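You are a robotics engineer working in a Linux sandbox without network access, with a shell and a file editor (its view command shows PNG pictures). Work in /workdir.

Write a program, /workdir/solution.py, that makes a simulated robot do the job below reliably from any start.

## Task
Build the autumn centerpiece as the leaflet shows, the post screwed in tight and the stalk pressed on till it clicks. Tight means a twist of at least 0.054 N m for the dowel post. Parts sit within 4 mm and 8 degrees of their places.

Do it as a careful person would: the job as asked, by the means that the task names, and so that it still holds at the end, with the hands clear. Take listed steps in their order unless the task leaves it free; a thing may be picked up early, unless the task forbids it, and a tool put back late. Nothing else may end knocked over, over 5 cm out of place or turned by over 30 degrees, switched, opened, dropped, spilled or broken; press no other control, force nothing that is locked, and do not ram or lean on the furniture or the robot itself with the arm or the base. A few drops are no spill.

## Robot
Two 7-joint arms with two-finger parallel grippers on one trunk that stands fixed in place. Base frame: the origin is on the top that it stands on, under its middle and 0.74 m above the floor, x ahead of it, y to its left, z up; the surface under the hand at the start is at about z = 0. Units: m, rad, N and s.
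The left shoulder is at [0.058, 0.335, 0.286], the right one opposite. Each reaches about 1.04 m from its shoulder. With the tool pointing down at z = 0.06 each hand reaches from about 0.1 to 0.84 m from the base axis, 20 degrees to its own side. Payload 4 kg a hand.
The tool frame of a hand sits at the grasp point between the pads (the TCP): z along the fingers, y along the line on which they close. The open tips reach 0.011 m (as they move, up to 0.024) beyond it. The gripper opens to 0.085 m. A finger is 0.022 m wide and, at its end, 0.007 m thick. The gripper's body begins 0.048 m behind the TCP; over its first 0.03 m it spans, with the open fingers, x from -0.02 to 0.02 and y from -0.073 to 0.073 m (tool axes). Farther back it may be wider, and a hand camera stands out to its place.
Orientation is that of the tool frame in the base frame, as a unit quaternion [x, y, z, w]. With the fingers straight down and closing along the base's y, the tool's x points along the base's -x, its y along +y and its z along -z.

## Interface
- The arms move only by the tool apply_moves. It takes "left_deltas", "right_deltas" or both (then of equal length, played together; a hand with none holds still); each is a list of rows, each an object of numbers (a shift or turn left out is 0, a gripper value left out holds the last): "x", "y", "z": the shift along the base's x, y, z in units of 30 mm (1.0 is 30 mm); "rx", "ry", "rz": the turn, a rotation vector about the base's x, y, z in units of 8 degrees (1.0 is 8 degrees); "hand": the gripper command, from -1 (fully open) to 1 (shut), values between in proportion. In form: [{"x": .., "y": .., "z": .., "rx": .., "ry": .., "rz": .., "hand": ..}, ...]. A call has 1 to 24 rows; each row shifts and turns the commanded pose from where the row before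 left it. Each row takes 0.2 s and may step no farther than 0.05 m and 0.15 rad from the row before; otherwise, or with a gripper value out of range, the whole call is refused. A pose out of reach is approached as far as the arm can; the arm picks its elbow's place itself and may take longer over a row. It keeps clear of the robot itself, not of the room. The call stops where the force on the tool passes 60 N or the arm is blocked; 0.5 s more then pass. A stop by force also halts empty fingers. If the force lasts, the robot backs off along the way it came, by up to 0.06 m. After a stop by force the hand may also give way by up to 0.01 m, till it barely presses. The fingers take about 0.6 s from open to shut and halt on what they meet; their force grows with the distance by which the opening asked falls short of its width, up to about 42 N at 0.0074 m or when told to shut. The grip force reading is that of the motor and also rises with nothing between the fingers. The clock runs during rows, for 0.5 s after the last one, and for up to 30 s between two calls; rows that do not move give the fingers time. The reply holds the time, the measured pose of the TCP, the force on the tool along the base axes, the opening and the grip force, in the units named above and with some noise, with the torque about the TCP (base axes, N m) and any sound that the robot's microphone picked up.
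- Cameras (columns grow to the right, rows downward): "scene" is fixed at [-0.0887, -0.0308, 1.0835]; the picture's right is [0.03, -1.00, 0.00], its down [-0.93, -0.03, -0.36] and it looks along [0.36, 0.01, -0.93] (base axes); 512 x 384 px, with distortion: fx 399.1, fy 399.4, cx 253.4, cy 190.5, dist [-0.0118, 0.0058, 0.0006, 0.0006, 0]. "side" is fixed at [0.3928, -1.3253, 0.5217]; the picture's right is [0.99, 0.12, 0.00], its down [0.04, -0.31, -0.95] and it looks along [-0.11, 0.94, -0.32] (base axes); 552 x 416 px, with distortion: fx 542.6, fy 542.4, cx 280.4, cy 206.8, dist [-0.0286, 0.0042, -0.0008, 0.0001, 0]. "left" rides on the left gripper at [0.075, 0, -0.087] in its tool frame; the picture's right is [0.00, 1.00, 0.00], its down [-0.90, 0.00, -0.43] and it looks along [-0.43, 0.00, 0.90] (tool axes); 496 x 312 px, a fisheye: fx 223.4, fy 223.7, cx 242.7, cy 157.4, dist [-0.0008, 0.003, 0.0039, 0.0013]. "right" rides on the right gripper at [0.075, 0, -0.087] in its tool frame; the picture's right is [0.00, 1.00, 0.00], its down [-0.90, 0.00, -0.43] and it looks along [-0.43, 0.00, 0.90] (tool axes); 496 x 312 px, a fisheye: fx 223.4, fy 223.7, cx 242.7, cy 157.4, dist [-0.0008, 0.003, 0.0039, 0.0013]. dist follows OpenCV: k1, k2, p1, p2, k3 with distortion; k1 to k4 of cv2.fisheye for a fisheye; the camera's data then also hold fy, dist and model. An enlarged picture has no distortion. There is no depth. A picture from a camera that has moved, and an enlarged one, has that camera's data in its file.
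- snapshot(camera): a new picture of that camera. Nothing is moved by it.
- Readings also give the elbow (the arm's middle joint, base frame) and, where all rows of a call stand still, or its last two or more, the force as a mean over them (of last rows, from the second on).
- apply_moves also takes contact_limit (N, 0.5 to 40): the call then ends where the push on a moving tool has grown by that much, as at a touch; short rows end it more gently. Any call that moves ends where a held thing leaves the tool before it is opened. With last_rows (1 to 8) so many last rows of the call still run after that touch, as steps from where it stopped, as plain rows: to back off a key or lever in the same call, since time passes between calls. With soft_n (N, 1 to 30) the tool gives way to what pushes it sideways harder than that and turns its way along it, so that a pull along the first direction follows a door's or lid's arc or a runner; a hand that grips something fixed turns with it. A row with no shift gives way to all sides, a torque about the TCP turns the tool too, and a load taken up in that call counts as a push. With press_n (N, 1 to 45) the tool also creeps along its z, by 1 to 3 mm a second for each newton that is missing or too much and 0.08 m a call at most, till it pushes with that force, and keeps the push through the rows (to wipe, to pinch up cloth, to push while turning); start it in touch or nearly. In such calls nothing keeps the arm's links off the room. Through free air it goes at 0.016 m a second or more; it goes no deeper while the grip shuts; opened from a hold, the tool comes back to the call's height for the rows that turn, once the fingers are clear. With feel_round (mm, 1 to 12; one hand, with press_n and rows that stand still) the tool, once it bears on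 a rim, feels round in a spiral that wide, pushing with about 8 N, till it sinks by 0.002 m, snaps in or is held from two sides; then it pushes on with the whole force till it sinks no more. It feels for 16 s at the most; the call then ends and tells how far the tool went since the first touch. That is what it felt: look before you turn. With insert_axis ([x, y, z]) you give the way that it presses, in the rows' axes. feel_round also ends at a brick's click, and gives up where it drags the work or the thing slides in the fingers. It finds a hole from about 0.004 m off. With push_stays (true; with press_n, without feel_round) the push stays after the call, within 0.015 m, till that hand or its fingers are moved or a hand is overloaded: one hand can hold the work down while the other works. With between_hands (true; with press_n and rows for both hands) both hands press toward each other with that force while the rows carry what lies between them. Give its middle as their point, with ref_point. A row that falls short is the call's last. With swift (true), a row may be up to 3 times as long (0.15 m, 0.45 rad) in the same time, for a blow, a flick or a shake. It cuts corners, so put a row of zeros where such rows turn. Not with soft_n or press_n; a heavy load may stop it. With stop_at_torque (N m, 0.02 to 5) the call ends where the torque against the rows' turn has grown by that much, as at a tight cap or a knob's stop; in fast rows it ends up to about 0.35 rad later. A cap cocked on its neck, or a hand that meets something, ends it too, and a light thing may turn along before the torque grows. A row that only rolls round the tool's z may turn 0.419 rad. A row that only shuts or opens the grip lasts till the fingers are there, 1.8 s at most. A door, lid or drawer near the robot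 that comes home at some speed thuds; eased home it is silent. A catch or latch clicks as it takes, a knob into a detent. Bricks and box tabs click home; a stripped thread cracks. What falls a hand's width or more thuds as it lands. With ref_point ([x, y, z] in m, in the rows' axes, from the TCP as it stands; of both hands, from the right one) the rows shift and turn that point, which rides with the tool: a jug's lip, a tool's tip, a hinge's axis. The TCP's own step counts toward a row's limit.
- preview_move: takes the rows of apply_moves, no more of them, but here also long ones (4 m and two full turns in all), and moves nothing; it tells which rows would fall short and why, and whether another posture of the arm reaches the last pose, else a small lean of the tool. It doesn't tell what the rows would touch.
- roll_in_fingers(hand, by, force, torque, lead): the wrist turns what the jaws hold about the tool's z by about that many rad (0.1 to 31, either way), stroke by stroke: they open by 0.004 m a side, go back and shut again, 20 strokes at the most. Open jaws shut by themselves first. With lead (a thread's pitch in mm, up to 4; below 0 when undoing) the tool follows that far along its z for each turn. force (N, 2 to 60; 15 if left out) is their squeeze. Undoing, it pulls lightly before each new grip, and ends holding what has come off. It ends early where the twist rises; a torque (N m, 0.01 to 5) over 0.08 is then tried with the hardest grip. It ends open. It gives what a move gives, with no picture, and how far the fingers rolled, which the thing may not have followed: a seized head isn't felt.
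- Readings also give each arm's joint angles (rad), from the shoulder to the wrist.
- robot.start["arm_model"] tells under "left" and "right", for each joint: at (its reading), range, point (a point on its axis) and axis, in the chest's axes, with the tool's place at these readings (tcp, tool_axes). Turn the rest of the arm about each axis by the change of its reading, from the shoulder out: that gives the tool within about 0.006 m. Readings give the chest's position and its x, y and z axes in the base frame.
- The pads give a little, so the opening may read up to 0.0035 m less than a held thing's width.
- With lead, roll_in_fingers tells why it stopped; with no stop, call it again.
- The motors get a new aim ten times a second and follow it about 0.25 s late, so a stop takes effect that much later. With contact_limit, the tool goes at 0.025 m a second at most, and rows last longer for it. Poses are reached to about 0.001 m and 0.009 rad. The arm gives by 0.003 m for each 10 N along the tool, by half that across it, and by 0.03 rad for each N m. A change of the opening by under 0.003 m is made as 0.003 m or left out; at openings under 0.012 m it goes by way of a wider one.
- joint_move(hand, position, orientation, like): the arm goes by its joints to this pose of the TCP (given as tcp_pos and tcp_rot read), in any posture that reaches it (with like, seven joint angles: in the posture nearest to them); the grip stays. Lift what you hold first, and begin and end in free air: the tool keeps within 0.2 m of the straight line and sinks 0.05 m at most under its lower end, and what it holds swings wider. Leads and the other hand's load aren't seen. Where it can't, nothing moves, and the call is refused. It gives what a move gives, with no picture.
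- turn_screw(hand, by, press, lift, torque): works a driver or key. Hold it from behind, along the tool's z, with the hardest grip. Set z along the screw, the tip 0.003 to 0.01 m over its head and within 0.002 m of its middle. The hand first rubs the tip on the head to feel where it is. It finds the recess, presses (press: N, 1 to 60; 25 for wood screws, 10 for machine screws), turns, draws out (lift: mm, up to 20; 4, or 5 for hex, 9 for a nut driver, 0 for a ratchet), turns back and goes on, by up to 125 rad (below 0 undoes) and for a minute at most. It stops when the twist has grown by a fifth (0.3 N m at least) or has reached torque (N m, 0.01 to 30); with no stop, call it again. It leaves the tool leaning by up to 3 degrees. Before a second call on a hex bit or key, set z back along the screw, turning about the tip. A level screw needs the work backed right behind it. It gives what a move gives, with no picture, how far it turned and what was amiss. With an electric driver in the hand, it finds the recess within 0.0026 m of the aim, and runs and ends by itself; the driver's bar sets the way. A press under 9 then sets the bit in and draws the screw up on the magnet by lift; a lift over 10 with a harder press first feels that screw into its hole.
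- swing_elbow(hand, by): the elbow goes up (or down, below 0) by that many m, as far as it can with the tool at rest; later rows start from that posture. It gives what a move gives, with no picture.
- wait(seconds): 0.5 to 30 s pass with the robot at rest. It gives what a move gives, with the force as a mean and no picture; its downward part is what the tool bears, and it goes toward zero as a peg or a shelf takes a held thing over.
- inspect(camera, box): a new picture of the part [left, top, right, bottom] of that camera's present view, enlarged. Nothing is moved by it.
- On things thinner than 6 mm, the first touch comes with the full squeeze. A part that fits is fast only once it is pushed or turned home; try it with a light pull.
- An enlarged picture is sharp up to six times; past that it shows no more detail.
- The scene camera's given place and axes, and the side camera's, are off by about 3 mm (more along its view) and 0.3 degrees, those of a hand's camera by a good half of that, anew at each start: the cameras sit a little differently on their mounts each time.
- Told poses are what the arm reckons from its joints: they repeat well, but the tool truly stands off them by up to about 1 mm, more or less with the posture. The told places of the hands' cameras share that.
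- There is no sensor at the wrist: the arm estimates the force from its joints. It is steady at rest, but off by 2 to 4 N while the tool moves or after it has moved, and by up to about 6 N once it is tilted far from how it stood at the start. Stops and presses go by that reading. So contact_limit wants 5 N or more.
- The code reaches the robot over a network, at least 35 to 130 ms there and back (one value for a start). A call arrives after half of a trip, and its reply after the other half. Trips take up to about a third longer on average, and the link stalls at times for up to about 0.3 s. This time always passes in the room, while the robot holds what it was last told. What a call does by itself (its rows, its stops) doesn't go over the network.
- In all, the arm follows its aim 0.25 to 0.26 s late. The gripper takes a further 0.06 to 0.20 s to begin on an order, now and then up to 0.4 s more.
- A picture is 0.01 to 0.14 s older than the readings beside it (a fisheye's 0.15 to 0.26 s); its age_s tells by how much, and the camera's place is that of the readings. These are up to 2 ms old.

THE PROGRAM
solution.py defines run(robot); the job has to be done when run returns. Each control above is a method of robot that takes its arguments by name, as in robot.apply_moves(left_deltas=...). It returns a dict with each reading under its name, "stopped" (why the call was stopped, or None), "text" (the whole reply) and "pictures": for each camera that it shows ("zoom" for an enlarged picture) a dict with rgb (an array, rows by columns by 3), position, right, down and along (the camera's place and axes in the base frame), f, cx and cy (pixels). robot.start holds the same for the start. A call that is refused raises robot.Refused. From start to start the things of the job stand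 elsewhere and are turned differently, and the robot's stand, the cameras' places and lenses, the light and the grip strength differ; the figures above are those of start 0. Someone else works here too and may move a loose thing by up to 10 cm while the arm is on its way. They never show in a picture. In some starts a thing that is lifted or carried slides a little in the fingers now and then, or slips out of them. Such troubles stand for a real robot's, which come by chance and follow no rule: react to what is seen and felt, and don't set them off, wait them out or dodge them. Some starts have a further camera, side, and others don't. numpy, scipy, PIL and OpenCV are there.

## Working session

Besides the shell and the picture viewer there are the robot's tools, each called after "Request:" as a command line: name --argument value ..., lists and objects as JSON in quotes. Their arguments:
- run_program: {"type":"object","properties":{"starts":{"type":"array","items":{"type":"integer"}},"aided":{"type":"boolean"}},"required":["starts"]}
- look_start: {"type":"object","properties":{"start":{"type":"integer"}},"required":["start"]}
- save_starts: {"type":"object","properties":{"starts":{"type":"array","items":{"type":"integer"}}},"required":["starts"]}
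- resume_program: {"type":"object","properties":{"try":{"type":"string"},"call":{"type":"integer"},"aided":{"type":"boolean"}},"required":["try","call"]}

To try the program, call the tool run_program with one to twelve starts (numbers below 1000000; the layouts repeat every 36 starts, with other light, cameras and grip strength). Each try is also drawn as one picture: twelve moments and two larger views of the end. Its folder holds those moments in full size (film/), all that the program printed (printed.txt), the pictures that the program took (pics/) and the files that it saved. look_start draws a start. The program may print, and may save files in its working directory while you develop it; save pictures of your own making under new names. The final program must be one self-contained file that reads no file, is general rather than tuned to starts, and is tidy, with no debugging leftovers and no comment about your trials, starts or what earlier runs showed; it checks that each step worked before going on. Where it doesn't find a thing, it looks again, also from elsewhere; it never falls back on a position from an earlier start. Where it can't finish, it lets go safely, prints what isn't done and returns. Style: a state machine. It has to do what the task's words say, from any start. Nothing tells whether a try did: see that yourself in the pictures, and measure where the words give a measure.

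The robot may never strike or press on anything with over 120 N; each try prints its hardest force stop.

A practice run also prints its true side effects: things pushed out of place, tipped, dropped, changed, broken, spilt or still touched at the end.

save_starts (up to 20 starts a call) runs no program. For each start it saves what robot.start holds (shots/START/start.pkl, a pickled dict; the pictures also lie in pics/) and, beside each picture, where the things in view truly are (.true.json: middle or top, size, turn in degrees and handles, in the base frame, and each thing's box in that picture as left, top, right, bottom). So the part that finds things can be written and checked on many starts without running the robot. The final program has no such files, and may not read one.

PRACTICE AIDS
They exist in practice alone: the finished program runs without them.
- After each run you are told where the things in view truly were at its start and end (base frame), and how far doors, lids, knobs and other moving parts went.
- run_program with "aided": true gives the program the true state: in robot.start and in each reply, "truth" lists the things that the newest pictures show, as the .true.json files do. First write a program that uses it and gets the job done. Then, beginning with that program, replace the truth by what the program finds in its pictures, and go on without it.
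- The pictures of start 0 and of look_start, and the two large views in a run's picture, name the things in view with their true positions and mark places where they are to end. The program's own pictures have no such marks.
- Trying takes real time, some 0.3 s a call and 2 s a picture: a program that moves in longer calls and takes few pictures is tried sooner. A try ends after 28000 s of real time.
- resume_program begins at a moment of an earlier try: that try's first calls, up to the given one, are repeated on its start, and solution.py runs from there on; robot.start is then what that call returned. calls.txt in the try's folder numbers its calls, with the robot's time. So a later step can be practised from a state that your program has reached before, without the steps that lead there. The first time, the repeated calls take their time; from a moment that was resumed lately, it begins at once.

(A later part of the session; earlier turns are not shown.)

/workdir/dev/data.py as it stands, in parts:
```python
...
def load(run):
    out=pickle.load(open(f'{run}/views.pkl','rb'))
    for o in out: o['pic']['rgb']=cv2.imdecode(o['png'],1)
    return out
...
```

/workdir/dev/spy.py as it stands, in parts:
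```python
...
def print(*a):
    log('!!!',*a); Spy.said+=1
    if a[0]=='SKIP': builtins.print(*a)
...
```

```bash
cd /workdir; cat src/e_arm.py
```

```text
# ---------------------------------------------------------------- the arms

OPEN = 0.085
TOUCH, PUSH, FIRM = 8, 13, 18      # N: what ends a move that should be free, and one that seats a part
UPPER_ARM, FOREARM, WRIST = 0.4208, 0.3144, 0.3095


def camera_pose(data):
    axes = np.array([data['right'], data['down'], data['along']]).T
    return Pose(data['position'], Rotation.from_matrix(axes).as_matrix())


def rows_between(start, poses):
    rows = []
    for pose in poses:
        step = np.r_[(pose.p - start.p) / 0.03, rotvec(pose.axes @ start.axes.T) / (8 * DEG)]
        rows.append(dict(zip(('x', 'y', 'z', 'rx', 'ry', 'rz'), map(float, step))))
        start = pose
    return rows


def straight(start, end, step=0.045):
    count = max(np.linalg.norm(end.p - start.p) / step,
                np.linalg.norm(rotvec(end.axes @ start.axes.T)) / 0.14, 1)
    count = int(np.ceil(count))
    return [start.toward(end, (i + 1) / count) for i in range(count)]


def off_mast(points):
    """Level distance from the mast that carries the scene camera."""
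    return np.hypot(points[..., 0] - 0.014 + 0.25 * points[..., 2], points[..., 1])


class Posture:
    """An arm with its elbow up, at one pose or many.

    Its values: the wrist's azimuth, elevation and distance from the shoulder, and the wrist's roll, bend and twist.
    """

    def __init__(self, arm, values):
        self.arm, self.values = arm, values
        self.azimuth, self.elevation, self.distance, self.roll, self.bend, self.twist = values.T

    @classmethod
    def of(cls, arm, places, axes):
        x, y, z = (places - WRIST * axes[..., 2] - arm.shoulder).T
        wrist = [np.arctan2(y, x), np.arctan2(z, np.hypot(x, y)), np.sqrt(x * x + y * y + z * z)]
        hand = cls(arm, np.array(2 * wrist).T).forearm().swapaxes(-1, -2) @ axes
        turn = np.arctan2(hand[..., 2, 1], -hand[..., 2, 0])
        return cls(arm, np.array(wrist + [np.arctan2(hand[..., 1, 2], hand[..., 0, 2]),
                                          np.arccos(np.clip(hand[..., 2, 2], -1, 1)), wrap(np.pi + arm.sign * turn)]).T)

    def angle_of(self, link, other):
        """Between a link of the arm and the line from the shoulder to the wrist."""
        return np.arccos(np.clip((link ** 2 + self.distance ** 2 - other ** 2) / (2 * link * self.distance), -1, 1))

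    def forearm(self):
        pitch = np.pi / 2 - self.elevation + self.angle_of(FOREARM, UPPER_ARM)
        return Rotation.from_euler('ZY', np.array([self.azimuth, pitch]).T).as_matrix()

    def point(self, distance, elevation):
        direction = heading(self.azimuth).T * np.cos(elevation) + np.multiply.outer(UP, np.sin(elevation))
        return self.arm.shoulder + (distance * direction).T

    def elbow(self):
        return self.point(UPPER_ARM, self.elevation + self.angle_of(UPPER_ARM, FOREARM))

    def tool(self):
        hand = np.array([self.roll, self.bend, self.arm.sign * (self.twist - np.pi)]).T
        axes = self.forearm() @ Rotation.from_euler('ZYZ', hand).as_matrix()
        return self.point(self.distance, self.elevation) + WRIST * axes[..., 2], axes

    def joints(self):
        upper, lower = self.angle_of(UPPER_ARM, FOREARM), self.angle_of(FOREARM, UPPER_ARM)
        return np.array([-self.arm.sign * self.azimuth, np.pi / 2 - self.elevation - upper, 0.0, upper + lower,
                         self.arm.sign * self.roll, self.bend, self.twist])

    def margin(self, room):
        """How far it is from a joint's limit, the shelf, the camera's mast and the idle arm; 1 is at ease."""
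        elbow, wrist, (place, axes) = self.elbow(), self.point(self.distance, self.elevation), self.tool()
        limb = np.concatenate([np.linspace(place - 0.045 * axes[..., 2], wrist, 5), [(2 * wrist + elbow) / 3]])
        gaps = [off_mast(limb).min(0) - 0.082, off_mast(elbow) - 0.115]
        gaps += [np.linalg.norm((limb - pole)[..., :2], axis=-1).min(0) - 0.12
                 for pole in (self.arm.other.shoulder, room.parking(self.arm.other).p)]
        outermost = np.maximum(elbow[..., 1], wrist[..., 1])
        return np.min([(self.distance - 0.262) / 0.04, (0.715 - self.distance) / 0.04,
                       (self.distance * np.cos(self.elevation) - 0.1) / 0.05, (2.6 - abs(self.azimuth)) / 0.2,
                       (2.4 - abs(self.roll)) / 0.4, (1.98 - self.bend) / 0.15, (self.bend - 0.25) / 0.2,
                       (2.87 - abs(self.twist)) / 0.25, (room.shelf_y - 0.04 - outermost) / 0.04,
                       np.min(gaps, 0) / 0.04], axis=0)

    def strain(self, room):
        """A cost that grows toward those limits, and is infinite a little beyond them."""
        margin = np.maximum(self.margin(room), -0.2)
        return np.where(margin > -0.2, np.exp(-2 * margin) + 2 * np.exp(-10 * margin), np.inf)


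class Arm:
    """One arm: its readings, the pose last asked of it, and what it holds."""

    def __init__(self, robot, side):
        self.robot, self.side = robot, side
        self.sign = 1 if side == 'left' else -1
        self.shoulder = np.array([0.059, 0.335 * self.sign, 0.286])
        self.other = None
        self.load = None             # the held part, with its pose in the tool frame
        self.cast = 0.0              # of its camera's colours
        self.clicks = 0
        self.blocked = False         # whether it has failed to follow a route
        self.read(robot.start)
        self.aim = self.pose
        self.lens = robot.start['pictures'][side]
        self.mount = self.pose.inverse() @ camera_pose(self.lens)

    def read(self, reply):
        def reading(name):
            return np.array(reply[f'{self.side}_{name}'], float)
        self.pose = Pose(reading('tcp_pos'), Rotation.from_quat(reading('tcp_rot')).as_matrix())
        self.joints, self.elbow, self.width = reading('joint angles'), reading('elbow'), float(reading('grip_width'))

    def call(self, control, **arguments):
        """Runs a control. After a stop, or a control that moves by itself, the aim is where the tool is."""
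        reply = getattr(self.robot, control)(**arguments)
        self.read(reply)
        self.other.read(reply)
        self.clicks += any(line.startswith('heard') and ('snap' in line or 'click' in line)
                           for line in reply['text'].splitlines())
        if reply['stopped'] or control != 'apply_moves':
            self.aim = self.pose
        return reply

    def play(self, poses, opening=None, **options):
        """Runs through the poses, one a row. Returns the last reply."""
        rows = rows_between(self.aim, poses)
        if opening is not None:
            rows[0]['hand'] = float(np.clip(1 - 2 * opening / OPEN, -1, 1))
        for first in range(0, len(rows), 24):
            self.aim = poses[min(first + 24, len(poses)) - 1]
            reply = self.call('apply_moves', **{f'{self.side}_deltas': rows[first:first + 24]}, **options)
            if reply['stopped']:
                break
        return reply

    def slide(self, target, step=0.045, **options):
        return self.play(straight(self.aim, target, step) + [target], **options)

    def set_fingers(self, opening):
        row = {'hand': float(np.clip(1 - 2 * opening / OPEN, -1, 1))}
        return self.call('apply_moves', **{f'{self.side}_deltas': [row]})

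    def picture(self, box, focus):
        data = self.robot.inspect(camera=self.side, box=[int(edge) for edge in box])['pictures']['zoom']
        tool = Pose(self.pose.p, camera_pose(data).axes @ self.mount.axes.T)
        return Picture(data, tool @ self.mount, tool, self.width, focus, self.load and self.held(), self.cast)

    def pixels(self, points):
        """Where points of the tool frame show in the fisheye picture."""
        seen = self.mount.into(points)
        angle = np.arctan2(np.linalg.norm(seen[..., :2], axis=-1, keepdims=True), seen[..., 2:])
        return [self.lens['cx'], self.lens['cy']] + self.lens['f'] * angle * unit(seen[..., :2])

    def would_see(self, pose, points):
        """Whether the camera sees the points past the fingers and their load, with the tool at a pose."""
        points, eye = pose.into(points), self.mount.p
        pixels = self.pixels(points)
        within = ((pixels > 15) & (pixels < np.array(self.lens['rgb'].shape[1::-1]) - 15)).all(-1)
        return within & ~behind_fingers(eye, points, self.width) & ~self.load.covers(eye, points)

    def look(self, point, reach):
        """An enlarged picture of what lies within reach of a point."""
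        point_in_hand = self.pose.into(point)
        half = np.clip(self.lens['f'] * np.arctan(reach / np.linalg.norm(point_in_hand - self.mount.p)), 42, 150)
        middle = np.clip(self.pixels(point_in_hand), half, np.array(self.lens['rgb'].shape[1::-1]) - half)
        return self.picture(np.r_[middle - half, middle + half], point)

    def look_wide(self):
        """Two enlarged pictures of the table beyond the fingers."""
        camera = self.pose @ self.mount
        sight = camera.axes @ [0, -0.3, 1]
        focus = camera.p + sight * (0.03 - camera.p[2]) / sight[2]
        x, y = self.lens['cx'], self.lens['cy']
        return [self.picture([left, y - 147, left + 170, y + 23], focus) for left in (x - 155, x - 15)]

    def calibrate(self):
        """Finds where the camera truly sits from where it sees the finger pads."""
        pictures = []
        for opening in (0.03, 0.06):
            self.set_fingers(opening)
            pictures.append(self.look(self.pose.out([0, 0, 0.003]), opening / 2 + 0.016))
        found = fit(lambda now, picture: pad_edges(picture.tool.shifted(now.p), picture.opening), (), Pose([0, 0, 0]),
                    self.pose.p, freedom((1.8, 1.3, 2.2), axes=self.pose.axes), pictures, effort=3)
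        if found.support > 0.6:
            self.mount = self.mount.shifted(-found.pose.p @ self.pose.axes)
        self.set_fingers(OPEN)

    def held(self):
        """The held part as it stands in the room."""
        return Part(self.load.kind, self.pose @ self.load.pose)

    def balls(self):
        hand = hand_balls(min(max(self.width, 0), OPEN))
        return hand if self.load is None else np.vstack([hand, part_balls(self.load)])

    def posture(self, places, axes):
        return Posture.of(self, places, axes)

    def route(self, start, end, room):
        """Straight up, across by the arm's joints and above everything, and straight down."""
        first, last = (self.posture(pose.p, pose.axes).values for pose in
                       (self.clear_of(room, start), self.clear_of(room, end)))
        if start is self.aim:
            first[5] = self.joints[6] + wrap(first[5] - self.joints[6])
        count = int(np.linalg.norm((last - first) / [0.07, 0.09, 0.035, 0.1, 0.1, 0.12])) + 2
        places, axes = Posture(self, np.linspace(first, last, count)).tool()
        needed = places[:, 2] + room.rise(self.balls(), places, axes, 0.022)
        needed = ndimage.maximum_filter1d(needed, 5, mode='nearest')
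        hill = np.minimum(np.maximum.accumulate(needed), np.maximum.accumulate(needed[::-1])[::-1])
        places[:, 2] = np.maximum(places[:, 2], hill)
        across = [Pose(*pair) for pair in zip(places, axes)]
        stops = [start, across[0], *across, across[-1], end, end]
        return [pose for pair in zip(stops, stops[1:]) for pose in straight(*pair)]

    def reaches(self, room, *ends):
        """Whether the arm can go from where it is to these poses, one after the other."""
        poses = [pose for pair in zip((self.aim, *ends), ends) for pose in self.route(*pair, room)]
        posture = self.posture(np.array([pose.p for pose in poses]), np.array([pose.axes for pose in poses]))
        margin = posture.margin(room)
        if margin.min() < min(-0.3, margin[0] - 0.1):
            return False
        picks = sorted(set(np.linspace(len(poses) - 1, 0, 24).round().astype(int)))
        rows = rows_between(self.aim, [poses[i] for i in picks])
        try:
            return 'fall short' not in self.robot.preview_move(**{f'{self.side}_deltas': rows})['text']
        except self.robot.Refused:
            return False

    def travel(self, end, room, opening=None):
        """Follows a route in short legs, and keeps the elbow up between them."""
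        if np.linalg.norm(self.aim.p - self.pose.p) > 0.003:
            self.aim = self.pose
        poses = self.route(self.aim, end, room)
        for leg in np.array_split(poses, (len(poses) + 13) // 14):
            if np.linalg.norm(self.elbow - self.posture(self.pose.p, self.pose.axes).elbow()) > 0.055:
                self.call('swing_elbow', hand=self.side, by=0.2)
            self.expect_at(leg[-1], self.play([*leg, leg[-1]], opening))

    def tangled(self):
        """Whether the arm has got far from the posture that its routes count on."""
        return self.blocked or abs(self.joints - self.posture(self.pose.p, self.pose.axes).joints()).max() > 1.3

    def unwind(self, pose):
        """Goes to a high pose by the joints, out of whatever posture the arm has got into."""
        self.blocked = False
        self.slide(self.pose.raised(max(pose.p[2] - self.pose.p[2], 0)))
        self.call('joint_move', hand=self.side, position=pose.p.tolist(),
                  orientation=Rotation.from_matrix(pose.axes).as_quat().tolist(),
                  like=self.posture(pose.p, pose.axes).joints().tolist())

    def go(self, end, step=0.02, **options):
        """A straight move that must get there."""
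        self.expect_at(end, self.slide(end, step, **options))

    def dock(self, target, gap, tip=(0, 0, 0)):
        """Comes to a gap above the target. Returns the aim that makes up for the arm's miss at a point of the tool."""
        self.go(target.raised(gap), contact_limit=TOUCH)
        return target.shifted(target.raised(gap).out(tip) - self.pose.out(tip))

    def clear_of(self, room, pose, margin=0.015):
        """The pose, raised as far as needed for the hand and its load to be above everything."""
        return pose.raised(max(room.rise(self.balls(), pose.p[None], pose.axes[None], margin)[0], 0))

    def expect_at(self, pose, reply):
        if reply['stopped']:
            raise Trouble(f"the {self.side} arm was stopped on its way: {reply['stopped']}")
        off = self.pose.gap_to(pose)
        if off > 0.008:
            self.aim, self.blocked = self.pose, True
            raise Trouble(f'the {self.side} arm fell short by {off:.3f} m')
```

```bash
cd /workdir; sed -n 1,330p src/g_job.py
```

```text
# ---------------------------------------------------------------- the job

@dataclass
class Step:
    kind: Kind
    hole: str
    foot: float     # the height of its foot when it sits
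    guide: Kind     # what it goes into or onto

    @property
    def name(self):
        return f'{self.kind.name} at {self.hole}'

    @property
    def mouth(self):
        """The height of its foot when it begins to enter."""
        return {PLANK: 0.031, POST: 0.159, HOLDER: 0.053}[self.guide]

    def seat(self, room):
        return room.plank @ Pose([HOLES[self.hole][0] * MM, HOLES[self.hole][1] * MM, self.foot])


STEPS = [Step(kind, hole, foot * MM, guide) for kind, hole, foot, guide in (
    (POST, 'post', 21, PLANK), (LARGE_LEAF, 'post', 31, POST), (ORANGE, 'post', 36, POST),
    (SMALL_LEAF, 'post', 78, POST), (LILAC, 'post', 83, POST), (CREAM, 'post', 118, POST), (STALK, 'post', 146, POST),
    (CONE, 'cone left', 14, PLANK), (CONE, 'cone right', 14, PLANK),
    (HOLDER, 'holder left', 21, PLANK), (HOLDER, 'holder right', 21, PLANK),
    (YELLOW, 'dahlia middle', 15, PLANK), (RED, 'dahlia left', 15, PLANK), (PINK, 'dahlia right', 15, PLANK),
    (CANDLE, 'holder left', 35, HOLDER), (CANDLE, 'holder right', 35, HOLDER))]
TRIES = 14                       # troubles that one step may run into
CAUGHT, ENTERED = 0.001, 0.005   # how deep a part is in its hole's chamfer, and in the hole
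NUDGES = [(0.0, 0.0)] * 2 + [radius * heading(np.array(angle * DEG))[:2] for radius, angles in
                             ((1.5 * MM, (0, 180, 60, 240, 120, 300)), (3 * MM, (0, 180, 90, 270))) for angle in angles]


class PlankMoved(Trouble):
    """What a part is to enter wasn't seen at its place."""


class PartMoved(Trouble):
    """A part wasn't seen between the open fingers."""


class Builder:
    """The state machine. Each state is a method that does its part and returns the next state."""

    def __init__(self, robot):
        self.robot, self.room = robot, Room()
        self.left, self.right = Arm(robot, 'left'), Arm(robot, 'right')
        self.left.other, self.right.other = self.right, self.left
        self.arm = self.right
        self.todo, self.random = list(STEPS), np.random.default_rng(0)
        self.trouble, self.troubles = None, 0      # the last one, and how many there were in this step
        self.part = None             # the loose part that is next
        self.steady = False          # whether a second close look found it unmoved
        self.last_seen = None        # the point from which it went missing
        self.views = []              # close pictures of it, later of where it is to go
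        self.rim_offset = 0.0        # how much higher than it is the hand's camera sees that place
        self.pick = self.place = None
        self.snags = []              # the poses, from its foot, of grips that did not get hold of it
        self.stopover = None         # where it is to be set down first, if anywhere
        self.regrip_at = 0           # the count of troubles at which the present grip is given up
        self.doubted = []            # steps whose parts may have been disturbed since

    def run(self):
        state = self.calibrate
        while state is not None and self.troubles <= 2 * TRIES:
            try:
                state = state()
            except (Trouble, ValueError, self.robot.Refused) as trouble:
                print(f'{state.__name__}: {trouble}')
                self.trouble, self.troubles = trouble, self.troubles + 1
                state = self.recover if self.troubles < 2 * TRIES else self.abandon
        for step in self.todo:
            print(f'not done: {step.name}')

    @property
    def step(self):
        return self.todo[0]

    @property
    def seat(self):
        return self.stopover or self.step.seat(self.room)

    # ------------------------------------------------------------ states that find things

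    def calibrate(self):
        for arm in (self.left, self.right):
            arm.calibrate()
        return self.survey

    def survey(self):
        """Finds the trays, the plank, the leaflet and the parts from high above."""
        room, shots = self.room, {self.left: [], self.right: []}
        for arm, y in ((self.right, -0.33), (self.left, 0.03), (self.left, 0.24), (self.right, -0.12)):
            shots[arm] += self.look_down(arm, y)
        trays = find_trays(shots[self.left] + shots[self.right])
        for arm, beyond, covered in ((self.left, 0.09, 0.34), (self.right, -0.17, 0.38)):
            y = trays[arm.side].pose.p[1] + beyond
            if abs(y) > covered or self.troubles:
                shots[arm] += self.look_down(arm, np.clip(y, -0.66, 0.54))
        pictures = shots[self.left] + shots[self.right]
        trays = find_trays(pictures)
        for arm in shots:
            arm.cast = colour_cast(trays[arm.side].pose, shots[arm])
            for picture in shots[arm]:
                picture.recast(arm.cast)
        trays, plank = find_trays(pictures), find_plank(pictures)
        if plank.score < SEEN or min(found.score for found in trays.values()) < SEEN - 0.15:
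            raise Trouble('the plank or a tray was not found')
        room.trays, room.plank = {side: found.pose for side, found in trays.items()}, plank.pose
        room.leaflet = find_leaflet(room, pictures)
        take_stock(self.missing(), pictures, room)
        self.park(self.left)
        return self.choose

    def resurvey(self):
        """Finds the plank anew when a hole or the post wasn't where it should be."""
        room, arm = self.room, self.arm
        pictures = [picture for by in (-0.12, 0.04) for picture in self.look_down(arm, room.plank.p[1] + by * arm.sign)]
        found = find_plank(pictures)
        if found.score > SEEN:
            reversed_ = found.pose.axes[:, 0] @ room.plank.axes[:, 0] < 0
            room.move_plank(found.pose @ Pose([0, 0, 0], spin(np.pi * reversed_ * UP)))
        return self.carry

    def choose(self):
        """Picks the part for the next step; of two alike, the one on the side of its hole."""
        if not self.todo:
            return self.finish
        self.stopover = None
        candidates = [part for part in self.room.loose if part.kind is self.step.kind]
        if not candidates:
            return self.search
        if self.part not in candidates:
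            sides = [step.seat(self.room).p[1] for step in self.todo if step.kind is self.step.kind]
            self.part = max(candidates, key=lambda part: (sides[0] - np.mean(sides)) * part.middle[1])
        return self.locate

    def search(self):
        """Looks for a missing part from one place after another."""
        start = self.seat.p if self.last_seen is None else self.last_seen
        points = [np.array([x, y, 0.02]) for x in (0.1, 0.3, 0.5) for y in np.arange(-0.65, 0.5, 0.22)]
        for point in sorted([np.r_[start[:2], 0.02]] + points, key=lambda point: np.linalg.norm((point - start)[:2])):
            viewpoint = self.viewpoint(point, 0.36, np.roll([0, 15, 30], -self.troubles) * DEG)
            if viewpoint is not None:
                self.arm.travel(viewpoint, self.room, OPEN)
                self.keep_track(self.arm.look(point, 0.25))
                if any(part.kind is self.step.kind for part in self.room.loose):
                    return self.choose
        self.room.mirages.clear()
        raise Trouble(f'the {self.step.kind.name} is nowhere to be seen')

    def locate(self):
        """Takes the part's exact pose from two close looks."""
        room, part, kind = self.room, self.part, self.part.kind
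        point, former = part.pose.out(kind.bulk), replace(part)
        self.views = self.look_twice(part)
        fits = self.seen_near(part, [best_fit(kind, [part.pose], self.views, room)])
        if fits:
            best = max(fits, key=likelihood)
            if best.pose.axis[2] < 0.995:
                best = max(best, best_fit(kind, lookalikes(kind, best.pose), self.views, room), key=likelihood)
            sunk = room.floor(best.pose.p) - best.pose.p[2]
            part.pose = best.pose.raised(sunk if kind.flat and 0 < sunk < 0.003 else 0.0)
            self.steady = isinstance(self.trouble, PartMoved) and overlap(part, former, 0.002)
        else:
            self.dismiss(part)
        take_stock(self.missing(), self.views, room)
        self.keep_track(self.arm.look(point, 0.2))
        if part not in room.loose:
            raise Trouble(f'the {kind.name} is not where it was')
        if kind.flat and not any(shows_vein(part, view) for view in self.views):
            print(f'the {kind.name} lies face down')
            return self.plan_overturn if self.troubles < TRIES - 4 else self.plan
        return self.plan

    def plan(self):
        """Chooses an arm and a grip that bring the part to its seat, or else to where a better grip is to be had."""
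        room, part, seat = self.room, self.part, self.seat
        arms = (self.arm.other, self.arm) if self.troubles % 4 == 3 else (self.arm, self.arm.other)
        good = grips_of(part.kind)
        for arm in arms:
            if self.adopt(arm, plans(arm, room, part, seat, pick_options(arm, room, part, good)), 12):
                return self.grasp
        picks = {arm: list(pick_options(arm, room, part, grips_of(part.kind, awkward=True))) for arm in arms}
        for limit in (18 + 3 * self.troubles, np.inf):
            for arm in arms:
                direct = [ways for ways in picks[arm] if ways[0].grip.width == part.kind.width]
                if self.adopt(arm, plans(arm, room, part, seat, direct), limit):
                    return self.grasp
            for arm in arms:
                places = stopovers(arm, room, part)
                for stopover in self.random.permutation(places) if self.troubles > 1 else places:
                    ways = [way for way in plans(arm, room, part, stopover, picks[arm][:12]) if way.cost < 2 * limit]
                    rested = Part(part.kind, stopover)
                    onward = (plans(hand, room, rested, seat, pick_options(hand, room, rested, good)) for hand in arms)
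                    if ways and (limit == np.inf or any(more and more[0].cost < 12 for more in onward)):
                        if self.adopt(arm, ways, np.inf):
                            self.stopover = stopover
                            return self.grasp
        return self.drag

    def plan_overturn(self):
        """Chooses an arm and a grip that stand a leaf on its tip, leaning so that it falls onto its other face."""
        room, part = self.room, self.part
        for arm in (self.arm, self.arm.other):
            picks = list(pick_options(arm, room, part, grips_of(part.kind, awkward=True)))
            for stopover in leaning_poses(part.kind, free_places(arm, room, part, 3), 112 * DEG):
                if self.adopt(arm, plans(arm, room, part, stopover, picks), 18 + 3 * self.troubles):
                    self.stopover = stopover
                    return self.grasp
        return self.drag

    # ------------------------------------------------------------ states that move parts

    def drag(self):
        """Gets a part on which no grip can be had out of its tight spot."""
        room, part = self.room, self.part
        self.snags.clear()
        strokes = [(start.cost + 2 * self.troubles * self.random.random(), arm, start, way)
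                   for arm in (self.left, self.right) for start, way in drags(arm, room, part)]
        for _, arm, start, way in sorted(strokes, key=lambda stroke: stroke[0])[:8]:
            self.use(arm)
            arm.set_fingers(start.opening)
            if arm.reaches(room, start.pose):
                arm.travel(arm.clear_of(room, start.pose), room)
                arm.go(start.pose, contact_limit=TOUCH)
                arm.set_fingers(max(start.opening - 0.02, 0))
                arm.slide(start.pose.shifted(DRAG * way + 0.001 * UP), contact_limit=PUSH)
                arm.set_fingers(start.opening)
                self.doubt_neighbours(part)
                part.pose = part.pose.shifted(arm.pose.p - start.pose.p)
                break
        raise Trouble(f'the {part.kind.name} lay where it could not be gripped')

    def grasp(self):
        arm, part, kind, pick, point = self.arm, self.part, self.part.kind, self.pick.pose, self.pick.grip.point
        away = unit(UP - pick.axes[:, 1] * pick.axes[2, 1])
        height = max(prism[-1] for prism in part_prisms(part)) - pick.out(hand_balls(OPEN)[:, :3])[:, 2].min()
        arm.travel(pick.shifted(max(height + 0.015, 0.03) * away), self.room, self.pick.opening)
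        view, blockers = arm.look(part.middle, kind.size + 0.012), self.room.blockers(kind, part.pose.out(kind.bulk))
        if self.room.in_view(part, view) > 0.4 and not self.steady:
            now = fit_part(kind, part.pose, freedom((3, 3, 0.7)), [view], blockers=blockers)
            if now.score < SEEN - 0.1 or np.linalg.norm(now.pose.p - part.pose.p) > 0.004:
                raise PartMoved(f'the {kind.name} has moved')
            motions = 0.25 * resting_freedom(kind, part.pose)
            pose = fit_part(kind, part.pose, motions, self.views + [view], blockers=blockers).pose
            pick, part.pose = pick.shifted(pose.out(point) - part.pose.out(point)), pose
        self.snags.append(pick.shifted(-part.pose.p))
        arm.go(pick.shifted(0.014 * away), contact_limit=TOUCH)
        arm.go(pick.shifted(pick.p + 0.014 * away - arm.pose.p), contact_limit=TOUCH)
        tips = pick.out(hand_balls(self.pick.grip.width, tips_only=True)[:, :3])
        spare = (tips[:, 2] - self.room.floor(tips)).min() - 0.0005
        if 0.001 < spare < 0.004:           # a low part is taken as deep as the floor allows
            arm.slide(arm.aim.raised(-spare), contact_limit=TOUCH)
        arm.set_fingers(0)
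        if not self.holds_it():
            arm.set_fingers(self.pick.opening)
            raise Trouble(f'the fingers missed the {kind.name}')
        self.snags.clear()
        inside = arm.pose.inverse() @ part.pose
        arm.load = Part(kind, inside.shifted([0, -inside.out(point)[1], 0]))
        self.room.loose.remove(part)
        self.regrip_at = self.troubles + 3
        self.doubt_neighbours(part)
        if kind in (POST, STALK) and self.at_seat(part) and self.stopover is None:
            return self.lower if kind is POST else self.press
        arm.go(arm.aim.raised(0.035), 0.01)
        self.see_load(anew=True)
        return self.carry

    def carry(self):
        """Brings the part over its place and, on the way, takes two looks at what it is to enter."""
        arm, room = self.arm, self.room
        self.choose_place()
        if self.stopover is not None:
            arm.travel(arm.clear_of(room, self.place.pose.raised(0.02)), room)
            self.see_load(anew=True)
            return self.set_down
        self.views = []
        for side in (1, -1):
            for peek in peeks(arm, room, self.entry().raised(0.02), self.mouth(), side)[:9:2]:
                if arm.reaches(room, peek):
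                    arm.travel(peek, room)
                    self.views.append(arm.look(self.mouth(), 0.07))
                    break
        self.see_guide(4)
        self.see_load(anew=True)
        self.choose_place()
        arm.travel(arm.clear_of(room, self.entry().raised(0.014), 0.003), room)
        arm.go(self.entry().raised(0.014), contact_limit=TOUCH)
        return self.insert

    def insert(self):
        """Feels for the hole; where the part does not enter it looks again and tries a little to one side."""
        arm, step = self.arm, self.step
        arm.clicks = 0
        self.views.append(self.see_load())
        self.see_guide(1.5)
        for along, across in NUDGES:
            entry = self.entry()
            if np.linalg.norm(rotvec(entry.axes @ self.place.pose.axes.T)) > 6 * DEG:
                raise Trouble(f'the {step.kind.name} has turned in the fingers')
            sideways = unit(entry.axes[:, 1] * [1, 1, 0])
            entry = arm.dock(entry.shifted(across * sideways + along * np.cross(UP, sideways)), 0.01, arm.load.pose.p)
            for force in (TOUCH, PUSH, FIRM) if step.kind.peg else (PUSH,):     # harder only once a peg has caught
                self.push(entry.raised(-0.009), 0.0015, force)
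                if not CAUGHT < self.depth() < ENTERED:
                    break
            if self.depth() >= ENTERED:
                return self.press if step.kind is STALK else self.lower
            standing = step.guide is not POST and self.depth() < CAUGHT
            if not standing:
                arm.go(arm.aim.raised(0.008))
            self.views.append(self.see_load(standing))
            self.see_guide(1.5)
            if standing:
                arm.go(arm.aim.raised(0.008))
        raise Trouble(f'the {step.kind.name} does not go in')

    def lower(self):
        """Guides the part down till it sits. On the post it may slide the last bit by itself."""
        arm, step, drop = self.arm, self.step, self.place.drop
        for gap, pace in ((0.004, 0.005), (-0.004 if step.kind.enters and not drop else 0.0, 0.002)):
            down = step.foot + drop + gap - arm.held().pose.p[2]
            if down < -0.001 and self.push(arm.aim.raised(down), pace, PUSH):
                break
```

```bash
cd /workdir; sed -n 331,660p src/g_job.py
```

```text
        if arm.held().pose.p[2] > step.foot + (0.025 if step.guide is POST else drop + 0.0055):
            self.see_load(standing=step.guide is not POST)
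            raise Trouble(f'the {step.kind.name} sticks on its way down')
        if step.kind is not POST:
            return self.release
        return self.screw if arm.pose.axis[2] < -np.cos(3 * DEG) else self.leave

    def screw(self):
        """Turns the post in till the twist holds twice in a row."""
        arm, stops = self.arm, 0
        for _ in range(8):
            by, force, torque = (2, 25, 0.08) if stops else (20, 15, 0.07)
            reply = arm.call('roll_in_fingers', hand=arm.side, by=by, force=force, torque=torque, lead=1.0)
            stops = stops + 1 if 'twist' in (reply['stopped'] or '') else 0
            if stops == 2:
                return self.release
        raise Trouble('the post does not get tight')

    def press(self):
        """Presses the stalk on till it clicks."""
        arm = self.arm
        for force in (22, 30, 38):
            if not arm.clicks:
                self.push(arm.aim.raised(self.step.foot - 0.012 - arm.held().pose.p[2]), 0.002, force)
        if not arm.clicks:
            raise Trouble('the stalk does not click')
        return self.release

    def release(self):
        """The post and the stalk were checked by their twist and click; the others get a look."""
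        self.let_go(Part(self.step.kind, self.seat))
        return self.done if self.step.kind in (POST, STALK) else self.check

    def check(self):
        """Looks whether the part sits where it should; in doubt, twice more and for any pose that fits better."""
        room, kind = self.room, self.step.kind
        part = self.part = Part(kind, self.seat)
        room.loose.append(part)
        found = self.see_seated(part, [self.arm.look(part.middle, kind.size + 0.015)], 1)
        if found.support < SEEN or not sits(found, part):
            self.views = self.look_twice(part)
            found = self.see_seated(part, self.views, 1)
            rivals = self.seen_near(part, [self.see_seated(part, self.views, 4)])
            found = max([found] + [rival for rival in rivals if rival.support > found.support + 0.1], key=likelihood)
        if not sits(found, part):
            raise Trouble(f'the {kind.name} does not sit')
        room.loose.remove(part)
        return self.done

    def done(self):
        self.room.built.append(Part(self.step.kind, self.seat))
        self.todo.pop(0)
        self.trouble, self.troubles, self.last_seen = None, 0, None
        return self.review if self.doubted else self.choose

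    def review(self):
        """Takes up a finished step again, to check it."""
        self.todo.insert(0, self.doubted.pop())
        seated = Part(self.step.kind, self.seat)
        self.room.built = [part for part in self.room.built if not overlap(part, seated, 0.001)]
        return self.check

    def set_down(self):
        """Stands or lays the part on its stopover."""
        self.choose_place()
        self.push(self.place.pose.raised(-0.006 if self.place.drop == 0 else 0.0), 0.004, TOUCH)
        return self.leave

    def leave(self):
        """Lets go of the part where it rests, to take it anew."""
        self.part = self.arm.held()
        self.let_go(self.part)
        self.room.loose.append(self.part)
        self.troubles += 1
        return self.choose if self.troubles <= TRIES else self.finish

    def recover(self):
        """Gets the hand clear after a trouble, and takes up the step again or gives up."""
        arm, room = self.arm, self.room
        arm.call('wait', seconds=1.0)
        lost = arm.load is not None and not self.holds_it()
        if lost:
            self.last_seen, arm.load = arm.held().middle, None
        arm.slide(arm.clear_of(room, arm.pose), 0.015)
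        if room.plank is None:
            return self.survey if self.troubles <= TRIES else None
        for hand in (arm, arm.other):
            if hand.tangled():
                hand.unwind(room.parking(hand).raised(0.09))
        if self.troubles > TRIES:
            self.stopover = arm.load and self.resting_place()
            return self.finish if arm.load is None else self.carry
        if lost and self.stopover is None and np.linalg.norm((self.last_seen - self.seat.p)[:2]) < 0.01:
            if self.step.kind not in (POST, STALK):
                return self.check
            room.loose.append(Part(self.step.kind, self.seat.raised(0.003)))
        if arm.load is None:
            return self.choose
        if self.troubles >= self.regrip_at and self.stopover is None:
            self.stopover = self.resting_place()
        return self.resurvey if isinstance(self.trouble, PlankMoved) else self.carry

    def finish(self):
        for arm in (self.arm, self.arm.other):
            self.park(arm)

    def abandon(self):
        """The last resort: lowers what the hand holds till it rests, lets go and draws back."""
        arm = self.arm
        if arm.load is not None:
            arm.slide(arm.aim.raised(-arm.held().middle[2]), 0.005, contact_limit=TOUCH)
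            arm.set_fingers(min(arm.width + 0.012, OPEN))
            arm.slide(arm.aim.raised(0.1))

    # ------------------------------------------------------------ what the states share

    def missing(self):
        """The kinds still to be built that are neither known to lie somewhere nor in the hand."""
        kinds = [step.kind for step in self.todo]
        for part in self.room.loose + [self.arm.load] * (self.arm.load is not None):
            if part.kind in kinds:
                kinds.remove(part.kind)
        return kinds

    def dismiss(self, part):
        """Gives up a sighting that close looks do not bear out, so that the search goes on."""
        self.room.loose.remove(part)
        self.room.mirages.append(part)
        self.last_seen = part.pose.out(part.kind.bulk)

    def doubt_neighbours(self, part):
        """What is built right beside a part may be pulled along with it."""
        tops = {step.hole: step for step in STEPS
                if step not in self.todo and step.hole not in ('post', self.step.hole)}
        for step in tops.values():
            reach = step.kind.size + part.kind.size + 0.02
            if step not in self.doubted and overlap(part, Part(step.kind, step.seat(self.room)), reach):
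                self.doubted.append(step)

    def keep_track(self, picture):
        """Forgets loose parts that are gone from where the picture shows their places, and looks for missing ones."""
        room = self.room
        for part in list(room.loose):
            if room.in_view(part, picture) > 0.9 and fill_of(part, [picture]) < 0.15:
                if fit_resting(part.kind, part.pose, freedom((2, 2, 2)), [picture], room).support < 0.8:
                    room.loose.remove(part)
        take_stock(self.missing(), [picture], room)

    def seen_near(self, part, fits):
        """Of these fits and new ones, those near a part that both close pictures bear out, by colour or by edges."""
        kind, kept = part.kind, []
        for found in fits + sightings(kind, self.views, self.room, 2, stereo=True):
            seen = Part(kind, found.pose)
            fill = min(fill_of(seen, [view]) for view in self.views)
            borne_out = found.weakest + 0.6 * fill > SEEN - 0.05 and (fill > 0.3 or found.weakest > 0.85)
            if borne_out and found.score > SEEN and overlap(seen, part, 0.04):
                kept.append(found)
        return kept

    def look_down(self, arm, y):
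        axes = tool_axes(arm.sign * 90 * DEG, -9 * DEG)
        x = 0.31 - 0.03 * (self.troubles % 3)
        arm.travel(Pose([x, y, 0.47] - axes @ arm.mount.p, axes), self.room)
        return arm.look_wide()

    def look_twice(self, part):
        """Two close pictures of a part from a stride apart."""
        point, views = part.pose.out(part.kind.bulk), []
        leans = np.array([30, 15, 42, 0]) * DEG
        viewpoint = (self.viewpoint(point, 0.18 + part.kind.size, leans, STRIDE, part)
                     or self.viewpoint(point, 0.28 + part.kind.size, leans, STRIDE, part))
        if viewpoint is None:
            self.dismiss(part)
            raise Trouble(f'there is no place from which to look at the {part.kind.name}')
        for side in (1, -1):
            self.arm.travel(viewpoint.shifted(side * STRIDE * viewpoint.axes[:, 1]), self.room, OPEN)
            views.append(self.arm.look(point, part.kind.size + 0.018))
        return views

    def park(self, arm):
        if np.linalg.norm(arm.pose.p - self.room.parking(arm).p) > 0.01:
            arm.travel(self.room.parking(arm), self.room)

    def use(self, arm):
        if arm is not self.arm:
            self.park(self.arm)
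            self.arm = arm

    def viewpoint(self, point, distance, leans, stride=0.0, subject=None):
        """A pose from which to look at a point, for the arm on that side if it can."""
        on_left = point[1] > np.mean([tray.p[1] for tray in self.room.trays.values()])
        for arm in (self.left, self.right) if on_left else (self.right, self.left):
            for pose in viewpoints(arm, self.room, point, distance, leans, stride, subject):
                self.use(arm)
                first, second = (pose.shifted(side * stride * pose.axes[:, 1]) for side in (1, -1))
                if arm.reaches(self.room, first, second):
                    return pose
        return None

    def adopt(self, arm, ways, limit):
        """Takes the best plan within a cost that the arm can follow; after troubles it varies its choice."""
        snags = [snag.shifted(self.part.pose.p) for snag in self.snags]
        ways = [way for way in ways if way.cost < limit and all(way.pick.pose.gap_to(snag) > 0.006 for snag in snags)]
        ways.sort(key=lambda way: way.cost + max(self.troubles - 1, 0) * self.random.random())
        for way in ways[:3] + ways[3::4][:8]:
            self.use(arm)
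            if arm.reaches(self.room, way.pick.pose) and arm.reaches(self.room, way.pick.pose, way.place.pose):
                self.pick, self.place = way.pick, way.place
                return True
        return False

    def places_for(self, seat):
        """The ways to hold the hand at a seat, for the way that the part now lies in it."""
        grip = replace(self.pick.grip, pose=self.arm.load.pose.inverse())
        return place_options(self.arm, self.room, self.arm.load.kind, grip, seat, gap=-0.0015)

    def choose_place(self):
        arm, former = self.arm, self.place.pose
        options = self.places_for(self.seat)
        options.sort(key=lambda option: option.cost + 3 * np.linalg.norm(rotvec(option.pose.axes @ former.axes.T)))
        for option in options[:3] + options[3::5][:6]:
            if arm.reaches(self.room, option.pose):
                self.place = option
                return
        self.stopover = self.resting_place()
        raise Trouble(f'the {arm.load.kind.name} cannot be brought to its place in this grip')

    def resting_place(self):
        """Where to set the held part down; failing all else, just as it hangs in fingers that point down."""
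        arm, room = self.arm, self.room
        hanging = [arm.clear_of(room, Pose(place, tool_axes(yaw)), 0.002) @ arm.load.pose
                   for place in free_places(arm, room, None, 3) for yaw in np.arange(4) * np.pi / 2]
        for poses in (stopovers(arm, room, arm.held(), anyhow=True), hanging):
            poses = [pose for pose in poses if self.places_for(pose)]
            if poses:
                return poses[0] if self.stopover is None else poses[self.random.integers(len(poses))]
        raise Trouble(f'there is no place to set the {arm.load.kind.name} down')

    def mouth(self):
        return np.r_[self.seat.p[:2], self.step.mouth]

    def depth(self):
        """How far the held part has entered."""
        return self.step.mouth - self.arm.held().pose.p[2]

    def entry(self):
        """The tool's pose at which the held part stands upright with its foot at the mouth."""
        load = self.arm.load.pose
        axes = leaning(self.place.pose.axes @ load.axis).T @ self.place.pose.axes
        return Pose(self.mouth() - axes @ load.p, axes)

    def at_seat(self, part):
        off = self.seat.into(part.pose.p)
        return np.hypot(*off[:2]) < 0.004 and off[2] < 0.009 and part.pose.axis[2] > np.cos(8 * DEG)

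    def holds_it(self):
        return abs(self.arm.width - self.pick.grip.width) < 0.0065

    def push(self, target, step, force):
        """Moves the held part toward a target. Returns whether it met that force on the way."""
        reply = self.arm.slide(target, step, contact_limit=force)
        if not self.holds_it() or 'left the tool' in (reply['stopped'] or ''):
            raise Trouble(f'the {self.arm.load.kind.name} has slipped')
        return bool(reply['stopped'])

    def see_load(self, standing=False, anew=False):
        """Looks how the part lies in the fingers; it may be known to stand on its hole's rim. Returns the picture."""
        arm, kind = self.arm, self.arm.load.kind
        view = arm.look(arm.held().middle, kind.size + 0.02)
        guess = view.tool @ arm.load.pose
        if standing:
            guess = guess.raised(self.step.mouth + self.rim_offset - guess.p[2])
            best = fit_held(kind, guess, view, self.room, 0.8, 0.3, 4)
        else:
            best = find_held(kind, guess, view, self.room, anew and not kind.flat)
        if best.support > 0.5:
            arm.load.pose = view.tool.inverse() @ best.pose
        elif not standing and self.stopover is None:
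            raise Trouble(f'the {kind.name} is not seen in the fingers')
        return view

    def see_guide(self, doubt):
        """Finds what the part is to enter in the close pictures, and moves the plank's pose along with it."""
        room, kind, mouth = self.room, self.step.guide, self.mouth()
        guides = [part for part in room.built + room.boards() if part.kind is kind]
        guide = min(guides, key=lambda part: np.linalg.norm(part.middle - mouth))
        motions = freedom((doubt, doubt, 0.8), (0, 0, 0.25 * doubt * kind.flat))
        views = self.views[:2] + self.views[2:][-1:]
        found = fit_part(kind, guide.pose, motions, views, mouth, self.blockers(guide), 1.5)
        hidden = found.pose is guide.pose
        if found.support < 0.5 and not hidden:
            raise PlankMoved(f'the {kind.name} is not where it was')
        self.rim_offset = found.pose.p[2] - guide.pose.p[2]
        room.move_plank(found.pose @ guide.pose.inverse() @ room.plank)

    def blockers(self, subject):
        return [part for part in self.room.built + [Part(PLANK, self.room.plank)] if part.kind is not subject.kind]

    def see_seated(self, part, views, doubt):
        motions = doubt * freedom((1.2, 1.2, 2), (1.5, 1.5, 2 * part.kind.flat))
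        return fit_part(part.kind, part.pose, motions, views, blockers=self.blockers(part))

    def let_go(self, part):
        """Opens and lifts the fingers straight off the part."""
        arm = self.arm
        arm.set_fingers(max(self.place.opening, min(arm.width + 0.008, OPEN)))
        arm.load = None
        lowest = arm.pose.out(hand_balls(OPEN)[:, :3])[:, 2].min()
        top = max([prism[-1] for prism in part_prisms(part)] + [self.step.mouth * (self.stopover is None)])
        arm.go(arm.aim.raised(max(top + 0.015 - lowest, 0.03)), 0.015)


def sits(found, part):
    """Whether a fit shows a part on its seat, upright and, if it is a leaf, lengthwise."""
    off = found.pose.out(part.kind.bulk) - part.pose.out(part.kind.bulk)
    lengthwise = not part.kind.flat or abs(found.pose.axes[:, 0] @ part.pose.axes[:, 0]) > np.cos(6 * DEG)
    return (found.score > SEEN and np.linalg.norm(off[:2]) < 0.005 and abs(off[2]) < 0.004
            and found.pose.axis[2] > np.cos(7 * DEG) and lengthwise)


def run(robot):
    Builder(robot).run()
```

```bash
cd /workdir; cat dev/fake.py; ls runs | tail -30; cat dev/pv.py; cat runs/036_start32/printed.txt | head -60
```

```text
# offline planning on recorded rooms
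import sys; sys.path.insert(0,'/workdir/dev')
from rv import *
import sol, time
START=pickle.load(open('/workdir/shots/0/start.pkl','rb'))
class Fake:
    start=START
    class Refused(Exception): pass
    def preview_move(s,**k): return dict(text='ok')
def builder(room,step):
    B=Builder(Fake()); B.room=room; B.todo=STEPS[[s.name for s in STEPS].index(step):]
    def park(arm): arm.aim=arm.pose=room.parking(arm)
    B.park=park
    for a in(B.left,B.right): park(a); a.joints=a.posture(a.pose.p,a.pose.axes).joints(); a.width=OPEN
    return B
def recorded(run,n):
    R=Rec(run); room=R.room(n); B=builder(room,R.pics[n]['step'])
    B.part=min((p for p in room.loose if p.kind is B.step.kind),key=lambda p:np.linalg.norm(p.middle-R.pics[n]['focus']))
    return B
def describe(B):
    g=B.part.pose.inverse()@B.pick.pose
    return '%s %s tilt %.0f price %.1f w %.0f cost %.1f+%.1f open %.0f'%(B.arm.side,'stopover' if B.stopover else 'direct',np.degrees(np.arctan2(-g.axes[2,0],-g.axes[2,2])),B.pick.grip.price,B.pick.grip.width*1000,B.pick.cost,B.place.cost,B.pick.opening*1000)
033_start122
033_start123
033_start124
033_start125
034_start120
034_start126
034_start127
034_start128
034_start129
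034_start130
034_start131
034_start144
034_start145
034_start146
034_start147
034_start148
035_start24
035_start25
035_start26
035_start27
035_start28
035_start29
035_start30
035_start31
035_start32
035_start33
035_start34
035_start35
036_start32
036_start33
# contact sheet of a plain run's pictures
import sys,glob,cv2,numpy as np,os
d='/workdir/runs/'+sys.argv[1]+'/pics/'; F=sorted(f for f in glob.glob(d+'*.png') if not os.path.basename(f).startswith('000'))
ns=[]
for a in sys.argv[2].split(','): ns+=list(range(int(a.split('-')[0]),int(a.split('-')[-1])+1))
cols=int(sys.argv[3]); w=1600//cols; ims=[]
for n in ns:
    im=cv2.resize(cv2.imread(F[n]),(w,w),interpolation=cv2.INTER_AREA); cv2.putText(im,'%d %s'%(n,os.path.basename(F[n])[:4]),(3,16),0,0.55,(0,255,255),2); ims.append(im)
while len(ims)%cols: ims.append(0*ims[0])
cv2.imwrite('/workdir/m.png',np.vstack([np.hstack(ims[i:i+cols]) for i in range(0,len(ims),cols)])); print(len(F))
SKIP red dahlia at dahlia left
```

```bash
cd /workdir; cat runs/035_start33/printed.txt; cat runs/035_start32/printed.txt; ls shots | head -50; python3 - <<'E'
import json,glob
for f in sorted(glob.glob('shots/32/*.true.json')+glob.glob('shots/32/*/*.true.json'))[:1]:
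    d=json.load(open(f))
    for t in (d if isinstance(d,list) else d.get('things',d)): print(t)
E
```

```text
carry: the left arm was stopped on its way: stopped in row 6 (left hand): the held thing left the tool; the commanded pose is now the measured one
insert: the post does not go in
insert: the post does not go in
carry: the post cannot be brought to its place in this grip
insert: the left arm was stopped on its way: stopped in row 2 (left hand): the force on the tool changed by as much as was asked; the commanded pose now lies on the row's line, as far along as the tool got
carry: the left arm was stopped on its way: stopped in row 11 (left hand): the held thing left the tool; the commanded pose is now the measured one
locate: the post is not where it was
locate: the post is not where it was
search: the post is nowhere to be seen
locate: the post is not where it was
search: the post is nowhere to be seen
locate: the post is not where it was
search: the post is nowhere to be seen
not done: post at post
not done: large leaf at post
not done: orange pumpkin at post
not done: small leaf at post
not done: lilac pumpkin at post
not done: cream pumpkin at post
not done: stalk at post
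not done: cone at cone left
not done: cone at cone right
not done: holder at holder left
not done: holder at holder right
not done: yellow dahlia at dahlia middle
not done: red dahlia at dahlia left
not done: pink dahlia at dahlia right
not done: candle at holder left
not done: candle at holder right
lower: the yellow dahlia sticks on its way down
insert: the yellow dahlia does not go in
insert: the yellow dahlia does not go in
carry: the yellow dahlia cannot be brought to its place in this grip
carry: the yellow dahlia cannot be brought to its place in this grip
drag: the red dahlia lay where it could not be gripped
drag: the red dahlia lay where it could not be gripped
drag: the red dahlia lay where it could not be gripped
locate: the left arm fell short by 0.010 m
drag: the red dahlia lay where it could not be gripped
drag: the red dahlia lay where it could not be gripped
drag: the red dahlia lay where it could not be gripped
drag: the red dahlia lay where it could not be gripped
locate: the left arm fell short by 0.010 m
drag: the red dahlia lay where it could not be gripped
drag: the red dahlia lay where it could not be gripped
drag: the red dahlia lay where it could not be gripped
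drag: the red dahlia lay where it could not be gripped
locate: the left arm fell short by 0.011 m
drag: the red dahlia lay where it could not be gripped
not done: red dahlia at dahlia left
not done: pink dahlia at dahlia right
not done: candle at holder left
not done: candle at holder right
0
1
10
11
12
13
14
15
16
17
18
19
2
20
21
22
23
3
4
5
6
7
8
9
```

```bash
cd /workdir; cat dev/rv.py | head -70; python3 dev/rv.py 036_start32 73-76,80-83 4; ls runs/035_start32; ls runs/035_start32/film
```

```text
# viewer for rec.pkl
import sys,os; sys.path.insert(0,'/workdir/dev')
from vt import *
KINDS['plank']=PLANK
import glob
def rundir(r):
    return r if os.path.isdir(r) else sorted(glob.glob(f'/workdir/runs/{r}*'))[-1]
def records(r):
    out=[]
    with open(rundir(r)+'/rec.pkl','rb') as f:
        while True:
            try: out.append(pickle.load(f))
            except Exception: break
    return out
class Rec:
    def __init__(s,r):
        R=records(r); s.pics={v['n']:v for v in R if v['type']=='pic'}; s.fits=[v for v in R if v['type']=='fit']; s.cache={}
    def __getitem__(s,n):
        if n not in s.cache:
            v=s.pics[n]; d=dict(v['pic']); d['rgb']=cv2.imdecode(v['png'],1)
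            P=Picture(d,Pose(*v['camera']),Pose(*v['tool']),v['width'],v['focus'],v['load'] and Part(KINDS[v['load'][0]],Pose(*v['load'][1])),v.get('cast',0.0))
            P.raw=d['rgb']; P.v=v; P.n=n; s.cache[n]=P
        return s.cache[n]
    def room(s,n):
        v=s.pics[n]; r=Room(); r.trays={k:Pose(*t) for k,t in v['trays'].items()}; r.plank=v['plank'] and Pose(*v['plank']); r.leaflet=Pose(*v['leaflet']) if isinstance(v['leaflet'],tuple) else v['leaflet'] and Pose([r.trays['left'].p[0]+0.165,v['leaflet'],0])
        r.built=[Part(KINDS[k],Pose(*p)) for k,p in v['built']]; r.loose=[Part(KINDS[k],Pose(*p)) for k,p in v.get('loose',[])]; return r
    def shown(s,n,marks=True):
        P=s[n]; im=P.raw.copy()
        if marks:
            for f in s.fits:
                if n in f['pics'] and (marks=='all' or n==f['pics'][-1] or len(f['pics'])<=2): draw(im,P,edges_of(KINDS[f['kind']],Pose(*f['pose']),P))
        cv2.putText(im,'%d %s %s'%(n,P.v['state'],P.v['step']),(3,22),0,0.7,(255,255,0),2); return im
if __name__=='__main__':
    R=Rec(sys.argv[1]); ns=[]
    for a in sys.argv[2].split(','): ns+=list(range(int(a.split('-')[0]),int(a.split('-')[-1])+1))
    cols=int(sys.argv[3]) if len(sys.argv)>3 else min(len(ns),4)
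    sheet([R.shown(n,len(sys.argv)<5) for n in ns],cols,w=min(640,1600//cols))
calls.txt
film
film.png
pics
printed.txt
solution.py
00_0s.png
01_33s.png
02_99s.png
03_214s.png
04_302s.png
05_425s.png
06_653s.png
07_907s.png
08_1182s.png
09_1383s.png
10_1620s.png
11_1870s.png
```

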